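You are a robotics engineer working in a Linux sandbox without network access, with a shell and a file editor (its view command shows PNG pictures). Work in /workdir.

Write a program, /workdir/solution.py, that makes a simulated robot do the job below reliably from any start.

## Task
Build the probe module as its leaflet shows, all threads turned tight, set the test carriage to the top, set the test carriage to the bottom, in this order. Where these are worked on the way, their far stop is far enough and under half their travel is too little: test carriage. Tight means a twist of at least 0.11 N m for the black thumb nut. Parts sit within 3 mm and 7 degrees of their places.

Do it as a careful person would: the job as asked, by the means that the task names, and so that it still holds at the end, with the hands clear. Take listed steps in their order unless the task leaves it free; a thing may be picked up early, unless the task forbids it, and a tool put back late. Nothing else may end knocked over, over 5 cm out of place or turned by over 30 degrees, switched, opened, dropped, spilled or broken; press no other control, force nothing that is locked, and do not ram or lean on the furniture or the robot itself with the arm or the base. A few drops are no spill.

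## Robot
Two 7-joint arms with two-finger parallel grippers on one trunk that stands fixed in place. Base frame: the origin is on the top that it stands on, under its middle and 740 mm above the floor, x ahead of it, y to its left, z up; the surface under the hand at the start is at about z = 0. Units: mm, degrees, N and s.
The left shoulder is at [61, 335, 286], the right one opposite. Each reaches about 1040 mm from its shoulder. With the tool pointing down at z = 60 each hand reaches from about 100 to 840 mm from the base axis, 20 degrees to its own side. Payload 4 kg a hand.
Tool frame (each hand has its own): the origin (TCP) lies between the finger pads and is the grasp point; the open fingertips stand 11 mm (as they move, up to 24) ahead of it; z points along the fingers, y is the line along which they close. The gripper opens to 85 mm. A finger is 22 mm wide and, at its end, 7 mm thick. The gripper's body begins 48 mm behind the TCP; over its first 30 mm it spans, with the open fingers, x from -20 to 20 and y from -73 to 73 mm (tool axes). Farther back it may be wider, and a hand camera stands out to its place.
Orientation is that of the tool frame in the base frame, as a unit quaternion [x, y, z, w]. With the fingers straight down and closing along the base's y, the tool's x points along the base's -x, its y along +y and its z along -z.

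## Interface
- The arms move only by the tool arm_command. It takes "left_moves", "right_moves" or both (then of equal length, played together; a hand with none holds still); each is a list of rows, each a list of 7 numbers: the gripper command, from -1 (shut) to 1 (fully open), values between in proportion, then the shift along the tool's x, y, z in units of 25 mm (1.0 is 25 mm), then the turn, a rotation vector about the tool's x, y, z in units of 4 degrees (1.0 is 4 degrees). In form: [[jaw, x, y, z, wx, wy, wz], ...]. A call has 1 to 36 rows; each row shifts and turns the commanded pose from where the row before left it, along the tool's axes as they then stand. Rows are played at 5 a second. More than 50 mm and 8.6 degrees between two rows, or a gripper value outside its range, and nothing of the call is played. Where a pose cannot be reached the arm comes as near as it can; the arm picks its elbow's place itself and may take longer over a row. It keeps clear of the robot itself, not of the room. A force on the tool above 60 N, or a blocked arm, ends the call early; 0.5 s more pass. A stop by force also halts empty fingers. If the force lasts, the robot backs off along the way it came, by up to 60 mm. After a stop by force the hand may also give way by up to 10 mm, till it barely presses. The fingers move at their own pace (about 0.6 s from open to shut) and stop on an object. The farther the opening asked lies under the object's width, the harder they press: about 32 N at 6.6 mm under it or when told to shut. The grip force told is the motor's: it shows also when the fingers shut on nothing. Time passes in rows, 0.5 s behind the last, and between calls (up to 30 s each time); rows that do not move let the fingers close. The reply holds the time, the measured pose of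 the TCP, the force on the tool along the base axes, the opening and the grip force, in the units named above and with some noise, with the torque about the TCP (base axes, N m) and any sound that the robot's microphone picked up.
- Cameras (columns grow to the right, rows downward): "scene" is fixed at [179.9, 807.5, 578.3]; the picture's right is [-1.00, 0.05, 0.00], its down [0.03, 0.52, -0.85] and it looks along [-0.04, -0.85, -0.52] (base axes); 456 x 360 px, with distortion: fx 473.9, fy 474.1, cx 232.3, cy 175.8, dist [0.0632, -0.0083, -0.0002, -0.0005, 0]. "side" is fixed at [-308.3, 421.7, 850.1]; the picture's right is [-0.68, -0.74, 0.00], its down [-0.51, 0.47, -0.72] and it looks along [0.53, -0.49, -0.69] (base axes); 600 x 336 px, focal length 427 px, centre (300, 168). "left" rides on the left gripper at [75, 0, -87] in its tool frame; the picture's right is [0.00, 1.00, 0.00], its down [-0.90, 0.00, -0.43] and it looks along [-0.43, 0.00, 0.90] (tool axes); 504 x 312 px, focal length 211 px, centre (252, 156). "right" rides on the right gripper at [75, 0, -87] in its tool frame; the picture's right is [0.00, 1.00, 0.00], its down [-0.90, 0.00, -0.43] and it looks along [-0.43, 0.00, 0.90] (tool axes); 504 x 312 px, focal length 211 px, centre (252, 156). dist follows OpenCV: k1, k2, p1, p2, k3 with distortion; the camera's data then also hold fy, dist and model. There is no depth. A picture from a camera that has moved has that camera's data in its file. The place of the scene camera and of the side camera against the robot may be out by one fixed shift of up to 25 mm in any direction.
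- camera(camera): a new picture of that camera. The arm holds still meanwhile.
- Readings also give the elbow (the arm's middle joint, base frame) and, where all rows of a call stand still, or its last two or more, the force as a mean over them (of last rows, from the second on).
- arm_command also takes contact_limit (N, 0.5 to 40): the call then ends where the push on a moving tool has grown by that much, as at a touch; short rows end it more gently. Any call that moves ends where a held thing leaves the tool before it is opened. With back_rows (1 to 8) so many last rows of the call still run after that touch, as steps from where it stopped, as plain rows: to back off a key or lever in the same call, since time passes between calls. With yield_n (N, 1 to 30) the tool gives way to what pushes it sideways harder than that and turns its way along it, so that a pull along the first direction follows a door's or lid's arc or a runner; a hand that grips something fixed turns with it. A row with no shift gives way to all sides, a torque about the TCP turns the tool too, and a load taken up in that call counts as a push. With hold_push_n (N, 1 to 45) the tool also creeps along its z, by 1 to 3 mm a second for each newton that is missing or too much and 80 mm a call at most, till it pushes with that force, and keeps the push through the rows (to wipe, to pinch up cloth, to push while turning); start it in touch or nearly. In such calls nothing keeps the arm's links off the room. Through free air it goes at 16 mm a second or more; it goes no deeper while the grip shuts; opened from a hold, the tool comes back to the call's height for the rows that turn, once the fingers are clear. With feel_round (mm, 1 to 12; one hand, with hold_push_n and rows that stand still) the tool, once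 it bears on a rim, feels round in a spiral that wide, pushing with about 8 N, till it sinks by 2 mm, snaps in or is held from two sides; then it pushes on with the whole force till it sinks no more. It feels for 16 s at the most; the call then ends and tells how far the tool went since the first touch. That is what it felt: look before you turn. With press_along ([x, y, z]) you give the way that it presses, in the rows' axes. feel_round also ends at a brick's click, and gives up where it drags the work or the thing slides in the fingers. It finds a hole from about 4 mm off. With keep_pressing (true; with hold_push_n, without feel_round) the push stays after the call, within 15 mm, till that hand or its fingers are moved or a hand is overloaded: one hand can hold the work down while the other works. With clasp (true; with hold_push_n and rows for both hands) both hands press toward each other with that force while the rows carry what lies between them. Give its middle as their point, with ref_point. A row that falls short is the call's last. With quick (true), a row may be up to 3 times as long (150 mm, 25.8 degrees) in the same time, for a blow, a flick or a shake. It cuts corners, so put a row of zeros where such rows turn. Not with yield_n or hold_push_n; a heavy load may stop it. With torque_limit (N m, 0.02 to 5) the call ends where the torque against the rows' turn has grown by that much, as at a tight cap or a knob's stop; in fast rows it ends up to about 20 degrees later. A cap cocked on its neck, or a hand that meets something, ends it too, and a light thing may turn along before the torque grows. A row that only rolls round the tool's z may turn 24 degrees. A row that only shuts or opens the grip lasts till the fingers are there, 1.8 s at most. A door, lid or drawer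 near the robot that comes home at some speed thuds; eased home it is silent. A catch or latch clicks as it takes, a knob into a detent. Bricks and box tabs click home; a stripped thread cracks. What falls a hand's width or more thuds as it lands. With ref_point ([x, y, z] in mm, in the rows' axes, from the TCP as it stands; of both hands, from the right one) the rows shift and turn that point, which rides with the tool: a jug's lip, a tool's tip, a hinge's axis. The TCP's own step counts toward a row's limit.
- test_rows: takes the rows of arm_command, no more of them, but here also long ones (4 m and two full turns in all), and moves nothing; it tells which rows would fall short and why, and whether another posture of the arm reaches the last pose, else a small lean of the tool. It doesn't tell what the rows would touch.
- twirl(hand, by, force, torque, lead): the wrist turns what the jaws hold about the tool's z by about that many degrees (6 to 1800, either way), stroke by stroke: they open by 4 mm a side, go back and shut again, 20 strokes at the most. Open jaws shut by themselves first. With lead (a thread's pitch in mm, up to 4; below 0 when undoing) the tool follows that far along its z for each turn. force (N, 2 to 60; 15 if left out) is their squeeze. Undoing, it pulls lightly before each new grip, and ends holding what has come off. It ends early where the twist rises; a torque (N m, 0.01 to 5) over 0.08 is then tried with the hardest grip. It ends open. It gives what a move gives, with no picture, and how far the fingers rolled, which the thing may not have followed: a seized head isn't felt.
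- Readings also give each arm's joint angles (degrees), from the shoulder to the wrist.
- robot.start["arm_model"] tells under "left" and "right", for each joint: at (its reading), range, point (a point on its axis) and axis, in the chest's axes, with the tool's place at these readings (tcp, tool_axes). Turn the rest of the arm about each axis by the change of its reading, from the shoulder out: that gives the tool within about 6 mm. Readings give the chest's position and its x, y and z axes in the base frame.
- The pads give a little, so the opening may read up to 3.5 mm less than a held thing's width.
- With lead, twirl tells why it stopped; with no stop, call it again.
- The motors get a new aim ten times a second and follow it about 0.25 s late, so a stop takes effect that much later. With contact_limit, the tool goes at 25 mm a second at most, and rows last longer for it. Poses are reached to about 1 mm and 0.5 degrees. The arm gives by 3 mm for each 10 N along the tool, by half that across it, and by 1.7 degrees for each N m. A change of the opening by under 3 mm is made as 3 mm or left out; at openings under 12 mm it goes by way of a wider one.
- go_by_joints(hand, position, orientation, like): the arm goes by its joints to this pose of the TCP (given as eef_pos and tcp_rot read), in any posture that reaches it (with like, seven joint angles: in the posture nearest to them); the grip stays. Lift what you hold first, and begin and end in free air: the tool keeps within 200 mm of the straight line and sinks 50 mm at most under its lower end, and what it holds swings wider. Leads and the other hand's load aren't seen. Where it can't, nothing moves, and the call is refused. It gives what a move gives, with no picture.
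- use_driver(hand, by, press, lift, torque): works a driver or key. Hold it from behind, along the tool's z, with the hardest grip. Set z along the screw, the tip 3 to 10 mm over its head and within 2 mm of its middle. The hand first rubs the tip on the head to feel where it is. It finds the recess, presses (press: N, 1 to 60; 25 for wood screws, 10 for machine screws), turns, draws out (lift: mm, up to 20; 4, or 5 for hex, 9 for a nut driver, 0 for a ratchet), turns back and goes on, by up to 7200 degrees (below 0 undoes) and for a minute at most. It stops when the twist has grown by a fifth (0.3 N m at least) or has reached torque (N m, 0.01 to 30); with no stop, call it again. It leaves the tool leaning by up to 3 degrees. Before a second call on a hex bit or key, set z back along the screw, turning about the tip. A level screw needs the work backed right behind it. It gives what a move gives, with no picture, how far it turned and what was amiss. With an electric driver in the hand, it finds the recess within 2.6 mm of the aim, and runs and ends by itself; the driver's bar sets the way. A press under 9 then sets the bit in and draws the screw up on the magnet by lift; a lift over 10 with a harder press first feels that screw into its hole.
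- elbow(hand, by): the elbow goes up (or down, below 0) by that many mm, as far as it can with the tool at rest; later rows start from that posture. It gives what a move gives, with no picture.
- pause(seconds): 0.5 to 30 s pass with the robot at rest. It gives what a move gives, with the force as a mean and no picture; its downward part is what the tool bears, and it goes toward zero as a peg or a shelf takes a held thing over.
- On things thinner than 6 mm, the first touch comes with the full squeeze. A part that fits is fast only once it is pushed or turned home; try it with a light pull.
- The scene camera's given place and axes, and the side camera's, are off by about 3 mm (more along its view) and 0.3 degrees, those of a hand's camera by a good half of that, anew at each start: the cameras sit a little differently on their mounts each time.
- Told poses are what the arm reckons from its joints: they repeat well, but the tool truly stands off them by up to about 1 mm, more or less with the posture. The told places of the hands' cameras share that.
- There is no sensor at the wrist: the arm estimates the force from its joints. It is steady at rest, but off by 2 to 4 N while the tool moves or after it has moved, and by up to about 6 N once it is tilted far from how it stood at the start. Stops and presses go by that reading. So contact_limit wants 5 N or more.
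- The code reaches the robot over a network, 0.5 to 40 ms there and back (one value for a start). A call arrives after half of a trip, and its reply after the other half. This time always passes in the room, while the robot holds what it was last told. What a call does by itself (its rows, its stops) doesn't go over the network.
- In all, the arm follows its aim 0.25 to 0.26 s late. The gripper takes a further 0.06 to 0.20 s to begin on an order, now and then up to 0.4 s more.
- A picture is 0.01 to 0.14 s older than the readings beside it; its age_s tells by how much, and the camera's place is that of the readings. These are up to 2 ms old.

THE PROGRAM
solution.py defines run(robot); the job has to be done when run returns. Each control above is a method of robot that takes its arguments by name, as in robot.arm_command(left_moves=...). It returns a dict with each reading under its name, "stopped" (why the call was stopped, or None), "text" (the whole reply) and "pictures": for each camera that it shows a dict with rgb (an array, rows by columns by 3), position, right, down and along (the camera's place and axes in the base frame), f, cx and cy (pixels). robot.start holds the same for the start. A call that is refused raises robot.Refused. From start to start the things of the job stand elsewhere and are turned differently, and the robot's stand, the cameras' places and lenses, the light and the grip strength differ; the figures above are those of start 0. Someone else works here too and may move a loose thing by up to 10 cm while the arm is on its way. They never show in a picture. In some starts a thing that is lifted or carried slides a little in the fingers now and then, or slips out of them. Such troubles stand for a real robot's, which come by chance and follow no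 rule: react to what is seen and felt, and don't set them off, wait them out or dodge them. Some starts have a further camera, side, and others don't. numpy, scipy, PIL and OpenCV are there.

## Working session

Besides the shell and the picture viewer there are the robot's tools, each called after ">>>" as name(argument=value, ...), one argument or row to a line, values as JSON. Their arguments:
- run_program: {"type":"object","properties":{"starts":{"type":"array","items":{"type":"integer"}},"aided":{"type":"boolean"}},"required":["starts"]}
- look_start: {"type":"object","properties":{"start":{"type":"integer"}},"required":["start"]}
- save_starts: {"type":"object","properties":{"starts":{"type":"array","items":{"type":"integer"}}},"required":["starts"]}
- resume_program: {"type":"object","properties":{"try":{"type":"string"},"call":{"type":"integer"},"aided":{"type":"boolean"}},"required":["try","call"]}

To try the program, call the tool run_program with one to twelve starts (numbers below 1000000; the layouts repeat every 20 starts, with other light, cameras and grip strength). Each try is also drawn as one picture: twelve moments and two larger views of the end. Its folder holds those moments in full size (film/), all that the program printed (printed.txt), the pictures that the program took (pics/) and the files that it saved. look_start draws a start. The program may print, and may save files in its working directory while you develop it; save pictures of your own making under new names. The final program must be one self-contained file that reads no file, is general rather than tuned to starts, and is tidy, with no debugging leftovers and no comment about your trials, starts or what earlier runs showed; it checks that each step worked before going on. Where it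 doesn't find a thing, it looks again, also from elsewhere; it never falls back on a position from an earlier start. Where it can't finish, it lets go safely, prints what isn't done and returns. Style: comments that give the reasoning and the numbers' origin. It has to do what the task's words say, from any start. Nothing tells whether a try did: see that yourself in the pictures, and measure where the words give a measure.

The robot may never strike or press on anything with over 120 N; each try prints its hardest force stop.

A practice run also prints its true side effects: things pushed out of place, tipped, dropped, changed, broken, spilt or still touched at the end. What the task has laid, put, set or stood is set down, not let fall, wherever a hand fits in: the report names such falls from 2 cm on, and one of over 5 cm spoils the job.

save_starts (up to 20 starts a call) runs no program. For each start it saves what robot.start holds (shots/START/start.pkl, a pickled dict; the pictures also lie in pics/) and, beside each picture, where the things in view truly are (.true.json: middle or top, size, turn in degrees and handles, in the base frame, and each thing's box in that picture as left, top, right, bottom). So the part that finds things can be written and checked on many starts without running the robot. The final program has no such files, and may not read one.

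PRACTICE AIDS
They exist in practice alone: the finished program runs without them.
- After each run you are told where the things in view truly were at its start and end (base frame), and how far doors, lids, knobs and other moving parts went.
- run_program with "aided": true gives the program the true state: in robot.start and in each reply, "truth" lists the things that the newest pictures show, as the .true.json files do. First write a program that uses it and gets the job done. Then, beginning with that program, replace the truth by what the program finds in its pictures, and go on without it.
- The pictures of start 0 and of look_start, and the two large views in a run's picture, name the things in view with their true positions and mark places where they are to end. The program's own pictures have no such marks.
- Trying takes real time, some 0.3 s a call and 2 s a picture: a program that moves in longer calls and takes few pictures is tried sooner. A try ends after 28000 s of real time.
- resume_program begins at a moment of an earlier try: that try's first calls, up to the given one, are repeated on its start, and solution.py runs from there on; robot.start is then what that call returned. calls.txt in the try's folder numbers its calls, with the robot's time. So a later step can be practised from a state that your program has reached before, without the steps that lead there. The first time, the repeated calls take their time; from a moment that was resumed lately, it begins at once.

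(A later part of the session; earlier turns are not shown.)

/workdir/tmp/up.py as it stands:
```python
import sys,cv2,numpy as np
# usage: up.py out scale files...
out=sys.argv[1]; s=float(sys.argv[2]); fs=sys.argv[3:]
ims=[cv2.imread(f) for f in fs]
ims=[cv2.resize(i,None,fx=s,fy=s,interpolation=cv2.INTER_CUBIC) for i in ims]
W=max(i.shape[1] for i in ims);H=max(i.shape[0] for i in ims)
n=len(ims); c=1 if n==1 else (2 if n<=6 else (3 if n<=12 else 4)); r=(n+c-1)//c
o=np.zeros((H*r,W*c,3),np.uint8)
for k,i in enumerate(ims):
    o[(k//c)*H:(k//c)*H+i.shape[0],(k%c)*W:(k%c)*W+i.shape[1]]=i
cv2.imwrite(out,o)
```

>>> run_program(
  starts=[0],
)

```text
start 0: the program ran to its end; ended at 18 s after 26 calls; force stops 0; side effects: none; picture: runs/002_start0/film.png
truly, at the start (base frame, mm): brass guide bush middle [92.0, 116.0, 10.0], turned -79.0 degrees; red probe plunger middle [244.0, 233.0, 28.0], turned -174.0 degrees; blue coil spring middle [250.0, 306.0, 17.0], turned 58.0 degrees; green sensor board middle [382.0, 229.0, 20.0], turned -67.0 degrees; small square motor middle [163.0, -124.0, 21.0], turned 91.0 degrees; spacer tube middle [135.0, -43.0, 29.0], turned -44.0 degrees; spacer tube middle [163.0, -208.0, 29.0], turned 21.0 degrees; white module cover middle [230.0, -303.0, 30.0], turned 149.0 degrees; yellow encoder wheel middle [302.0, -105.0, 6.0], turned 110.0 degrees; black thumb nut middle [355.0, 86.0, 7.0], turned 80.0 degrees; black thumb nut middle [300.0, -56.0, 7.0], turned -7.0 degrees; test carriage middle [365.0, 53.0, 63.0], slid to 0.0 (shut 0.0, open 150.0); probe module leaflet middle [584.0, -199.0, 133.0], turned -89.0 degrees; wooden parts holder middle [341.0, 212.0, 12.0], turned -67.0 degrees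; purple motor driver middle [355.0, 355.0, 13.0], turned -90.0 degrees; yellow fuse module middle [285.0, 355.0, 14.0], turned -90.0 degrees
truly, at the end (base frame, mm): brass guide bush middle [92.0, 116.0, 10.0], turned -79.0 degrees; red probe plunger middle [244.0, 233.0, 28.0], turned -174.0 degrees; blue coil spring middle [250.0, 306.0, 17.0], turned 58.0 degrees; green sensor board middle [382.0, 229.0, 20.0], turned -67.0 degrees; small square motor middle [163.0, -124.0, 21.0], turned 91.0 degrees; spacer tube middle [135.0, -43.0, 29.0], turned -44.0 degrees; spacer tube middle [163.0, -208.0, 29.0], turned 21.0 degrees; white module cover middle [230.0, -303.0, 30.0], turned 149.0 degrees; yellow encoder wheel middle [302.0, -105.0, 6.0], turned 110.0 degrees; black thumb nut middle [355.0, 86.0, 7.0], turned 80.0 degrees; black thumb nut middle [300.0, -56.0, 7.0], turned -7.0 degrees; test carriage middle [365.0, 53.0, 63.0], slid to 0.0 (shut 0.0, open 150.0); probe module leaflet middle [603.0, -194.0, 133.0], turned -90.0 degrees; wooden parts holder middle [341.0, 212.0, 12.0], turned -67.0 degrees; purple motor driver middle [355.0, 355.0, 13.0], turned -90.0 degrees; yellow fuse module middle [285.0, 355.0, 14.0], turned -90.0 degrees
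truly, parts that move: test carriage slides from 0 (shut) to 150 (open) mm: 0 at the start, 0 to 0 on the way, 0 at the end
kdir/runs/002_start0 True
['Refused', 'start']
time: 1.6
left_eef_pos: [358.3, 112.9, 358.8]
left_tcp_rot: [0.001, 1.0, 0.0, 0.0]
left_wrist_force: [-0.5, -0.7, 0.7]
left_moment: [0.11, -0.03, 0.02]
left_gripper_width: 85.2
left_gripper_force: 0.1
left_joint angles: [15.6, 9.1, -24.2, 87.9, 3.8, 83.9, 140.1]
left_elbow: [123.0, 319.0, 701.8]
right_eef_pos: [448.3, -198.9, 270.1]
right_tcp_rot: [0.001, 0.97, -0.001, 0.244]
right_wrist_force: [2.9, 1.3, 0.2]
right_moment: [-0.24, 0.32, -0.13]
right_gripper_width: 85.2
right_gripper_force: 0.1
right_joint angles: [-10.1, 2.6, -39.4, 119.4, 26.0, 36.2, 132.8]
right_elbow: [73.0, -339.1, 705.9]
right joints allow a turn about the tool's z of: [310.0, -40.0]
chest position: [-0.0, -0.0, 285.9]
chest axes: [[1.0, 0.0, 0.0], [0.0, 1.0, 0.0], [0.0, 0.0, 1.0]]
dict_keys(['stopped', 'text', 'time', 'left_eef_pos', 'left_tcp_rot', 'left_wrist_force', 'left_moment', 'left_gripper_width', 'left_gripper_force', 'left_joint angles', 'left_elbow', 'right_eef_pos', 'right_tcp_rot', 'right_wrist_force', 'right_moment', 'right_gripper_width', 'right_gripper_force', 'right_joint angles', 'right_elbow', "right joints allow a turn about the tool's z of", 'chest position', 'chest axes', 'pictures']) dict_keys([])
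taken
[622.27409559 -89.         235.67981822] [621.6 -89.3 235.7]
[ 622.27409559 -159.          235.67981822] [ 622.2 -159.1  235.2]
STOP stopped in row 5 (right hand): the arm was blocked (upper arm on something outside); the commanded pose is now the measured one
[ 621.1 -233.9  235.4] [ 621.1 -233.9  235.4]
STOP stopped in row 2 (right hand): the arm was blocked (upper arm on something outside); the commanded pose is now the measured one
[ 620.8 -230.8  236.7] [ 620.8 -230.8  236.7]
STOP stopped in row 2 (right hand): the arm was blocked (upper arm on something outside); the commanded pose is now the measured one
[ 619.  -229.7  235.2] [ 619.  -229.7  235.2]
[ 572.12409559 -249.          166.82981822] [ 572.  -248.6  166. ]
[ 572.12409559 -159.          166.82981822] [ 571.4 -158.5  166.4]
[572.12409559 -89.         166.82981822] [571.6 -89.3 166.5]
[516.82409559 -89.         107.92981822] [516.4 -88.4 107.8]
[ 516.82409559 -159.          107.92981822] [ 516.3 -158.6  107.6]
[ 516.82409559 -249.          107.92981822] [ 516.6 -248.6  107.2]
STOP stopped in row 5 (right hand): the arm was blocked (upper arm on something outside); the commanded pose is now the measured one
[ 517.4 -329.5  107.8] [ 517.4 -329.5  107.8]
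```

```bash
cd /workdir; ls -R runs/002_start0 | head -80; cat runs/002_start0/calls.txt | head -30
```

```text
runs/002_start0:
calls.txt
film
film.png
pics
printed.txt
solution.py

runs/002_start0/film:
00_0s.png
01_0s.png
02_5s.png
03_5s.png
04_5s.png
05_11s.png
06_11s.png
07_17s.png
08_17s.png
09_17s.png
10_18s.png
11_18s.png

runs/002_start0/pics:
000_left.json
000_left.png
000_right.json
000_right.png
000_scene.json
000_scene.png
000_side.json
000_side.png
002_right.json
002_right.png
004_right.json
004_right.png
007_right.json
007_right.png
009_right.json
009_right.png
011_right.json
011_right.png
013_right.json
013_right.png
015_right.json
015_right.png
018_right.json
018_right.png
020_right.json
020_right.png
022_right.json
022_right.png
024_right.json
024_right.png
027_right.json
027_right.png
029_right.json
029_right.png
1 1.6 s arm_command
2 1.6 s camera
3 3.7 s arm_command
4 3.7 s camera
5 5.0 s arm_command
6 5.1 s camera
7 6.4 s arm_command
8 6.5 s camera
9 7.2 s arm_command
10 7.3 s camera
11 8.1 s arm_command
12 8.1 s camera
13 9.6 s arm_command
14 9.6 s camera
15 11.2 s arm_command
16 11.2 s camera
17 12.5 s arm_command
18 12.5 s camera
19 14.0 s arm_command
20 14.1 s camera
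21 15.4 s arm_command
22 15.4 s camera
23 16.9 s arm_command
24 16.9 s camera
25 18.3 s arm_command
26 18.3 s camera
```

View /workdir/runs/002_start0/film.png

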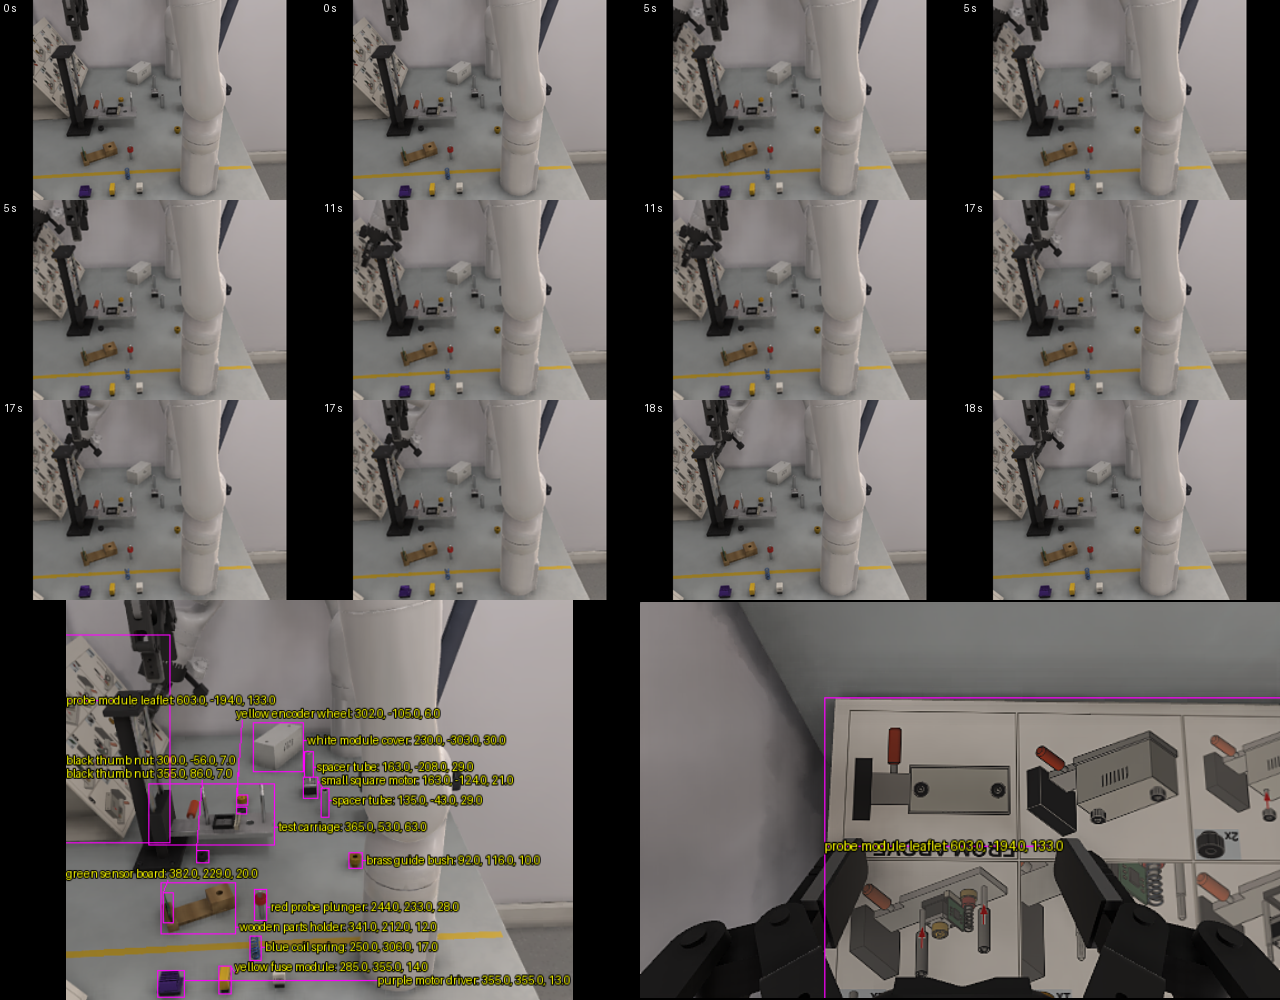

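```bash
cd /workdir; python3 - <<'E'
import cv2,numpy as np,glob
fs=sorted(glob.glob('runs/002_start0/pics/*_right.png'))[1:]
ims=[cv2.resize(cv2.imread(f)[::-1,::-1],None,fx=2,fy=2,interpolation=cv2.INTER_CUBIC) for f in fs]
def grid(ix,n):
    o=np.vstack([np.hstack([ims[ix[0]],ims[ix[1]]]),np.hstack([ims[ix[2]],ims[ix[3]]])]); cv2.imwrite(n,o)
grid([0,1,2,3],'tmp/a.png');grid([8,7,6,9],'tmp/b.png');grid([9,10,11,12],'tmp/c.png')
E
```

```text
(no output)
```

View /workdir/tmp/a.png

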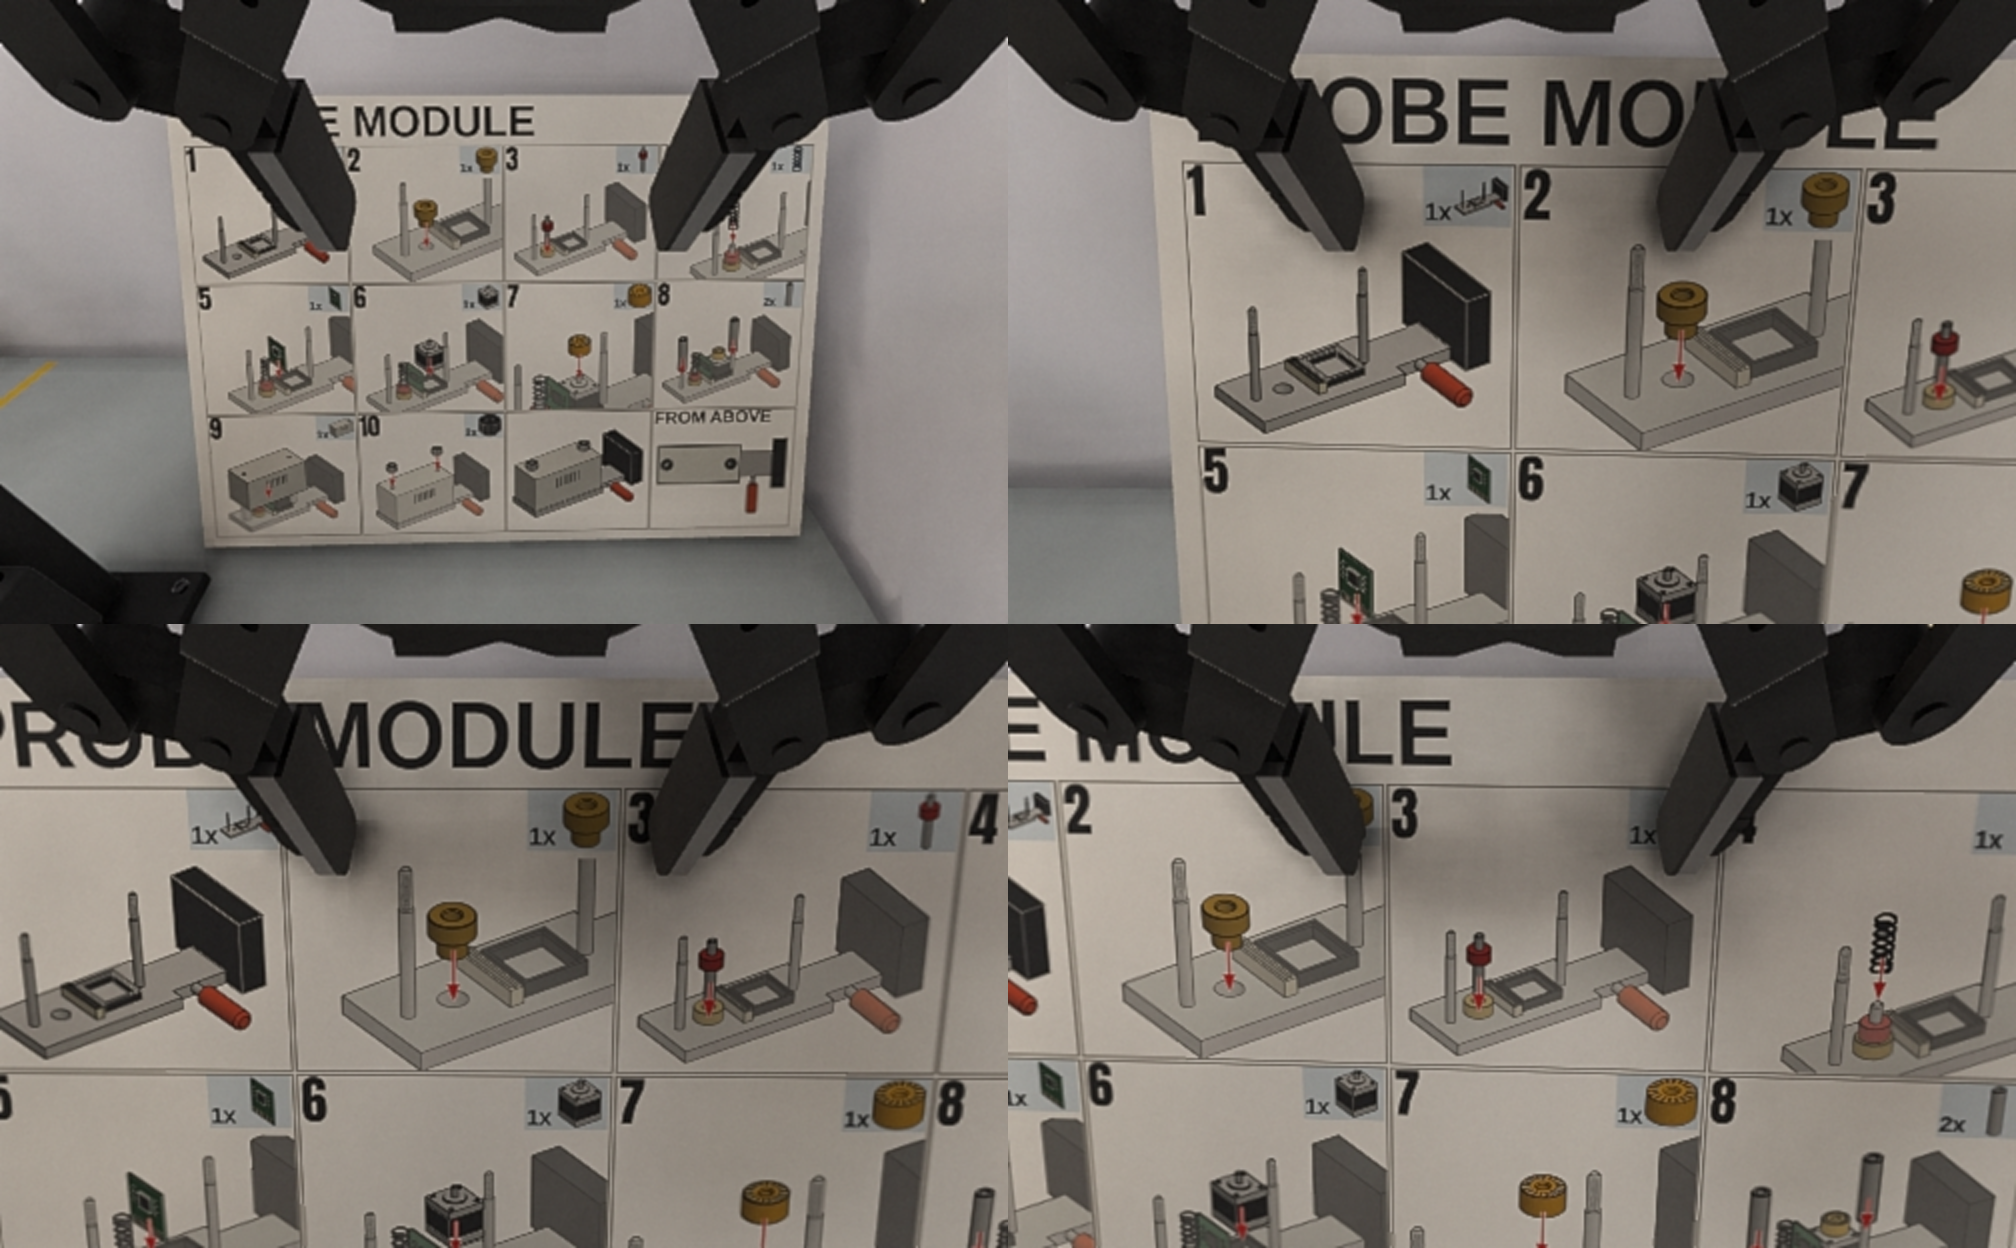

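View /workdir/tmp/b.png

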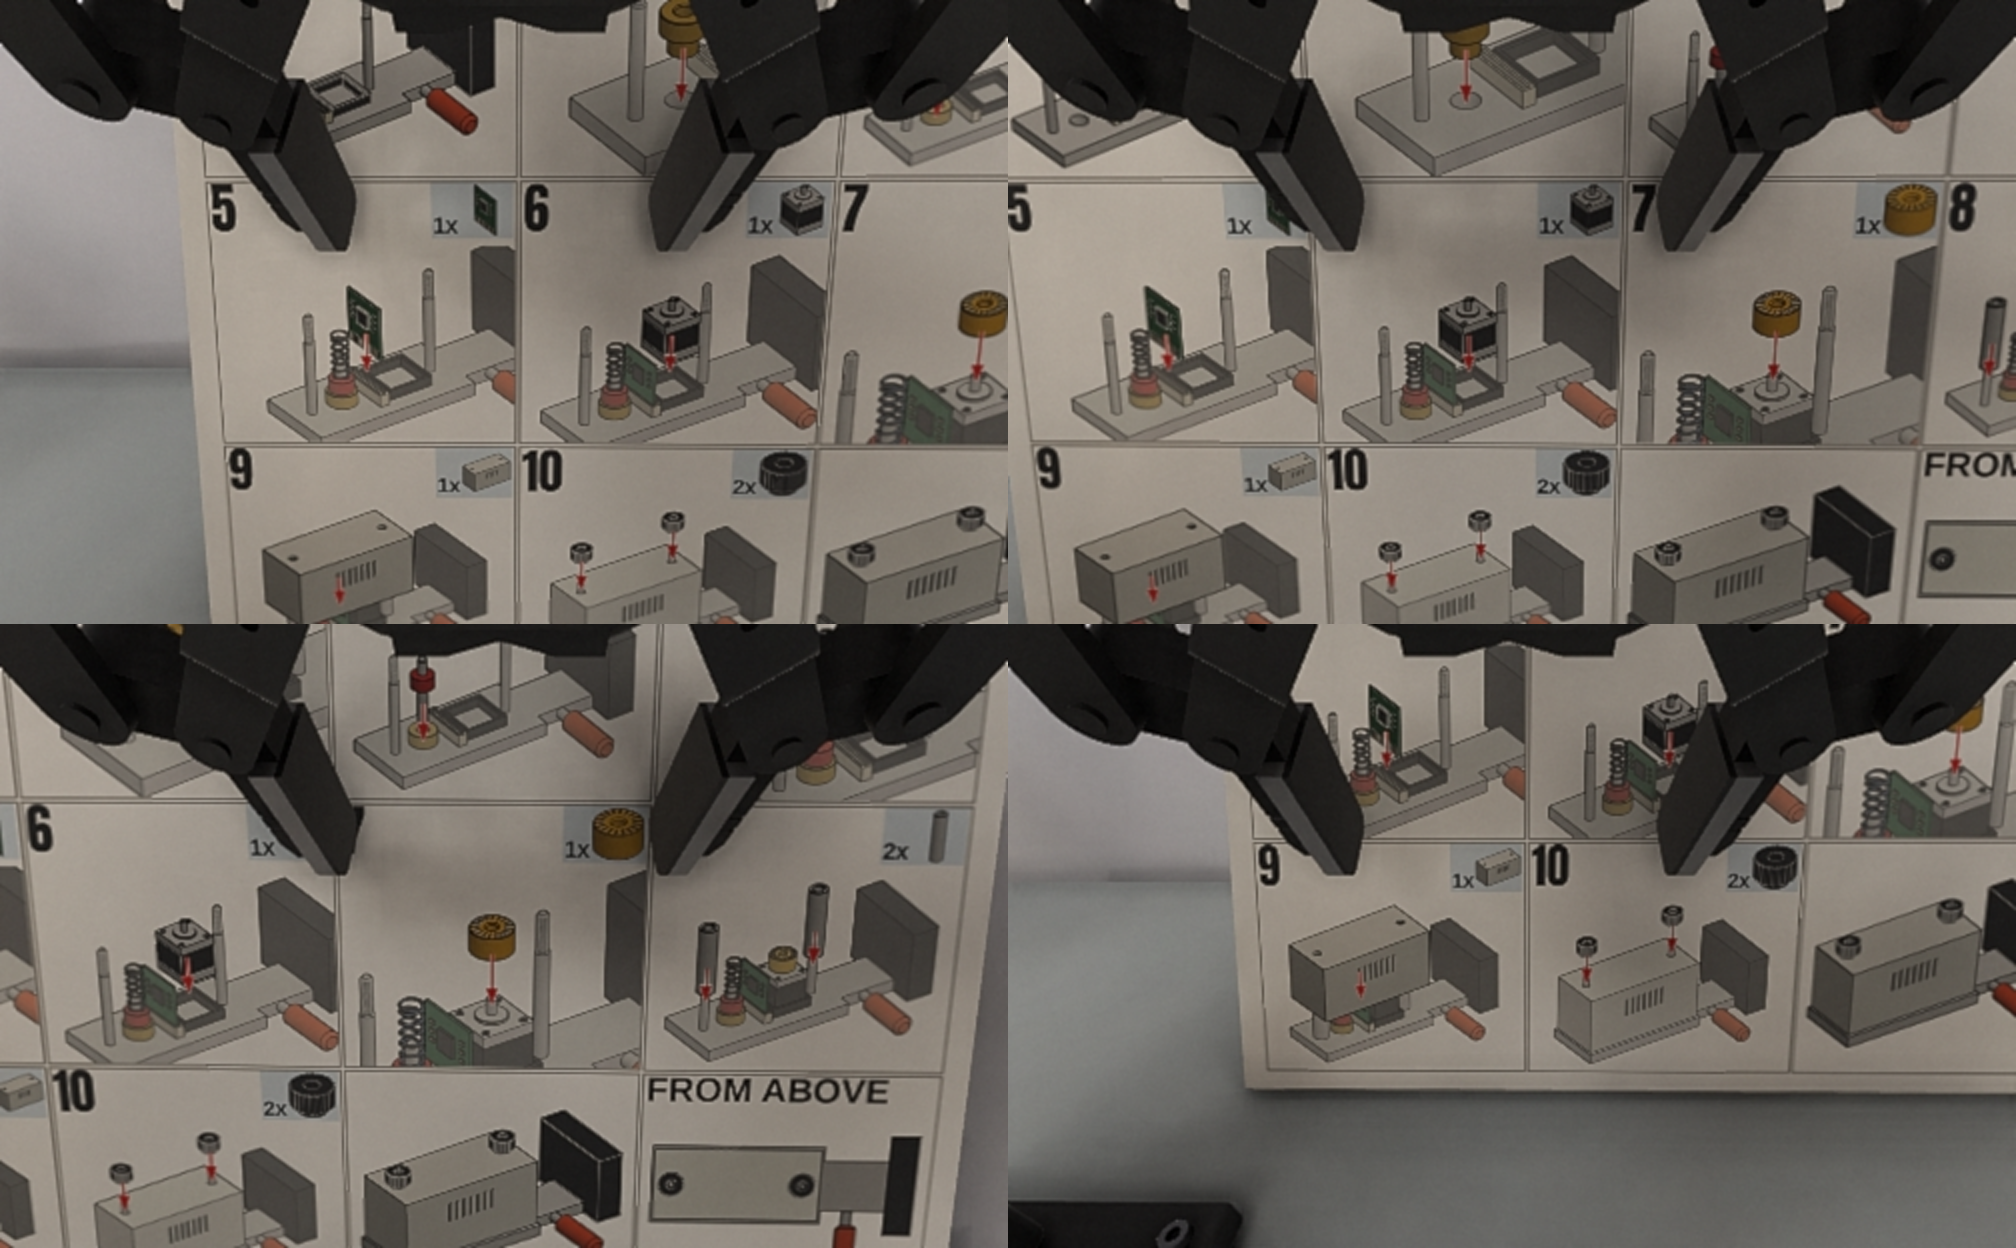

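```bash
cd /workdir; python3 tmp/up.py tmp/a.png 1 $(for i in $(seq 0 19); do echo shots/$i/pics/000_scene.png; done); python3 tmp/up.py tmp/b.png 0.85 $(for i in $(seq 0 19); do echo shots/$i/pics/000_side.png; done)
python3 - <<'E'
import pickle,numpy as np
for s in range(20):
    d=pickle.load(open(f'shots/{s}/start.pkl','rb'))
    print(s,d['left_eef_pos'],d['left_tcp_rot'],d['right_eef_pos'],d['right_tcp_rot'],d['chest position'],[(c,p['position'].round().tolist(),p['rgb'].shape[:2],p['f']) for c,p in d['pictures'].items() if c in('scene','side')],[(p['rgb'].shape[:2],p['f'],p.get('dist')) for c,p in d['pictures'].items() if c in('left','right')])
E
```

```text
0 [358.4, 112.8, 358.8] [0.001, 1.0, 0.0, 0.0] [416.0, -196.6, 388.5] [0.001, 1.0, 0.001, 0.0] [-0.0, -0.0, 285.9] [('scene', [180.0, 808.0, 578.0], (360, 456), 473.9), ('side', [-308.0, 422.0, 850.0], (336, 600), 427.1)] [((312, 504), 210.7, None), ((312, 504), 210.7, None)]
1 [543.8, 4.7, 280.9] [0.001, 1.0, 0.001, 0.001] [420.8, -344.8, 323.9] [0.002, 1.0, 0.001, 0.001] [-0.0, -0.1, 285.9] [('scene', [355.0, 836.0, 458.0], (360, 456), 444.9), ('side', [-193.0, 501.0, 828.0], (336, 600), 461.6)] [((312, 504), 210.7, None), ((312, 504), 210.7, None)]
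2 [430.6, 161.4, 302.2] [0.001, 1.0, 0.0, -0.001] [425.5, -173.9, 323.1] [-0.001, 1.0, 0.0, 0.0] [-0.0, -0.1, 285.8] [('scene', [467.0, 663.0, 460.0], (360, 456), 421.7), ('side', [-240.0, 480.0, 706.0], (336, 600), 461.6)] [((312, 504), 210.7, None), ((312, 504), 210.7, None)]
3 [446.3, 109.7, 326.9] [0.0, 1.0, 0.0, 0.0] [437.5, -322.1, 340.3] [-0.001, 1.0, 0.0, -0.001] [-0.1, -0.1, 285.9] [('scene', [-346.0, 464.0, 548.0], (360, 456), 485.4), ('side', [171.0, 960.0, 816.0], (336, 600), 461.6)] [((312, 504), 210.7, None), ((312, 504), 210.7, None)]
4 [542.9, 28.9, 343.7] [0.0, 1.0, 0.0, 0.0] [419.4, -344.9, 356.6] [-0.001, 1.0, 0.0, -0.001] [-0.1, 0.0, 285.9] [('scene', [-86.0, -14.0, 785.0], (360, 456), 175.1), ('side', [401.0, 646.0, 712.0], (336, 600), 444.8)] [((312, 504), 210.7, None), ((312, 504), 210.7, None)]
5 [396.8, 232.0, 382.2] [0.0, 1.0, 0.0, 0.0] [354.4, -127.2, 407.2] [-0.001, 1.0, 0.001, 0.001] [-0.2, 0.1, 285.7] [('scene', [351.0, 1092.0, 566.0], (360, 456), 485.4), ('side', [-158.0, -6.0, 1385.0], (336, 600), 461.6)] [((312, 504), 210.7, None), ((312, 504), 210.7, None)]
6 [364.0, 95.4, 390.9] [0.0, 1.0, 0.0, 0.0] [416.1, -194.2, 372.5] [-0.002, 1.0, 0.001, 0.0] [-0.1, 0.0, 285.8] [('scene', [490.0, 624.0, 470.0], (360, 456), 405.3), ('side', [-42.0, -185.0, 966.0], (336, 600), 445.4)] [((312, 504), 210.7, None), ((312, 504), 210.7, None)]
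7 [536.6, 85.7, 357.9] [0.0, 1.0, 0.0, 0.001] [330.0, -179.7, 388.4] [-0.001, 1.0, 0.0, 0.0] [-0.1, 0.0, 285.9] [('scene', [317.0, 632.0, 535.0], (360, 456), 437.0), ('side', [-48.0, 549.0, 1120.0], (336, 600), 461.6)] [((312, 504), 210.7, None), ((312, 504), 210.7, None)]
8 [421.5, 184.2, 370.3] [-0.001, 1.0, 0.0, 0.0] [357.7, -118.5, 377.1] [0.001, 1.0, 0.0, 0.0] [-0.1, -0.1, 285.8] [('scene', [327.0, 708.0, 517.0], (360, 456), 429.1), ('side', [-187.0, 405.0, 781.0], (336, 600), 364.2)] [((312, 504), 210.7, None), ((312, 504), 210.7, None)]
9 [365.1, 91.1, 402.3] [0.0, 1.0, 0.0, 0.0] [382.6, -254.9, 328.3] [-0.001, 1.0, 0.0, 0.0] [-0.0, 0.1, 285.9] [('scene', [54.0, 772.0, 339.0], (360, 456), 401.0), ('side', [-118.0, 358.0, 897.0], (336, 600), 428.7)] [((312, 504), 210.7, None), ((312, 504), 210.7, None)]
10 [435.7, 146.8, 350.7] [-0.001, 1.0, 0.0, 0.0] [430.9, -160.1, 326.3] [-0.001, 1.0, 0.0, 0.0] [-0.1, 0.2, 285.8] [('scene', [348.0, 799.0, 416.0], (360, 456), 454.6), ('side', [58.0, 14.0, 1046.0], (336, 600), 439.1)] [((312, 504), 210.7, None), ((312, 504), 210.7, None)]
11 [357.2, 116.4, 361.2] [0.0, 1.0, 0.0, -0.001] [331.1, -179.2, 377.1] [0.0, 1.0, 0.0, 0.0] [-0.0, -0.1, 286.0] [('scene', [540.0, 671.0, 545.0], (360, 456), 459.4), ('side', [-106.0, -161.0, 998.0], (336, 600), 461.6)] [((312, 504), 210.7, None), ((312, 504), 210.7, None)]
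12 [456.2, 55.5, 370.6] [0.0, 1.0, 0.0, 0.001] [312.2, -210.5, 392.2] [-0.002, 1.0, -0.002, 0.001] [0.0, 0.0, 285.8] [('scene', [-4.0, 370.0, 827.0], (360, 456), 366.2), ('side', [478.0, 847.0, 886.0], (336, 600), 461.6)] [((312, 504), 210.7, None), ((312, 504), 210.7, None)]
13 [351.5, 133.3, 404.2] [0.001, 1.0, 0.001, 0.0] [423.3, -178.5, 331.2] [0.0, 1.0, 0.0, 0.0] [0.1, 0.1, 285.9] [('scene', [131.0, 661.0, 520.0], (360, 456), 428.9), ('side', [44.0, -147.0, 1000.0], (336, 600), 454.0)] [((312, 504), 210.7, None), ((312, 504), 210.7, None)]
14 [425.6, 174.7, 337.0] [-0.001, 1.0, 0.001, 0.001] [426.0, -173.8, 366.5] [0.001, 1.0, 0.0, 0.0] [0.1, -0.1, 285.6] [('scene', [54.0, 750.0, 566.0], (360, 456), 464.4), ('side', [-49.0, -164.0, 1053.0], (336, 600), 450.0)] [((312, 504), 210.7, None), ((312, 504), 210.7, None)]
15 [365.0, 91.1, 349.6] [0.0, 1.0, 0.0, 0.0] [363.2, -282.3, 329.1] [0.0, 1.0, 0.0, 0.002] [0.2, -0.2, 285.7] [('scene', [285.0, 712.0, 382.0], (360, 456), 437.3), ('side', [-155.0, 401.0, 717.0], (336, 600), 461.6)] [((312, 504), 210.7, None), ((312, 504), 210.7, None)]
16 [348.2, 142.0, 383.1] [0.0, 1.0, 0.0, 0.0] [431.8, -158.3, 341.6] [0.0, 1.0, 0.0, 0.0] [-0.1, 0.1, 285.6] [('scene', [336.0, 821.0, 488.0], (360, 456), 390.7), ('side', [41.0, -166.0, 1088.0], (336, 600), 368.4)] [((312, 504), 210.7, None), ((312, 504), 210.7, None)]
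17 [350.4, 136.4, 409.8] [0.0, 1.0, 0.0, 0.0] [406.7, -215.5, 317.7] [0.001, 1.0, 0.0, 0.0] [-0.1, -0.1, 285.9] [('scene', [276.0, 744.0, 536.0], (360, 456), 459.6), ('side', [-90.0, -2.0, 1000.0], (336, 600), 461.6)] [((312, 504), 210.7, None), ((312, 504), 210.7, None)]
18 [409.7, 209.7, 381.7] [-0.001, 1.0, -0.001, 0.001] [422.1, -183.3, 328.3] [0.001, 1.0, 0.0, 0.0] [0.1, -0.1, 285.7] [('scene', [585.0, 708.0, 432.0], (360, 456), 429.5), ('side', [46.0, 215.0, 1000.0], (336, 600), 372.7)] [((312, 504), 210.7, None), ((312, 504), 210.7, None)]
19 [537.0, 78.0, 337.8] [-0.001, 1.0, 0.0, -0.001] [404.3, -363.8, 321.9] [-0.001, 1.0, -0.001, 0.0] [-0.0, 0.1, 285.8] [('scene', [202.0, 785.0, 461.0], (360, 456), 454.0), ('side', [-374.0, 708.0, 950.0], (336, 600), 461.6)] [((312, 504), 210.7, None), ((312, 504), 210.7, None)]
```

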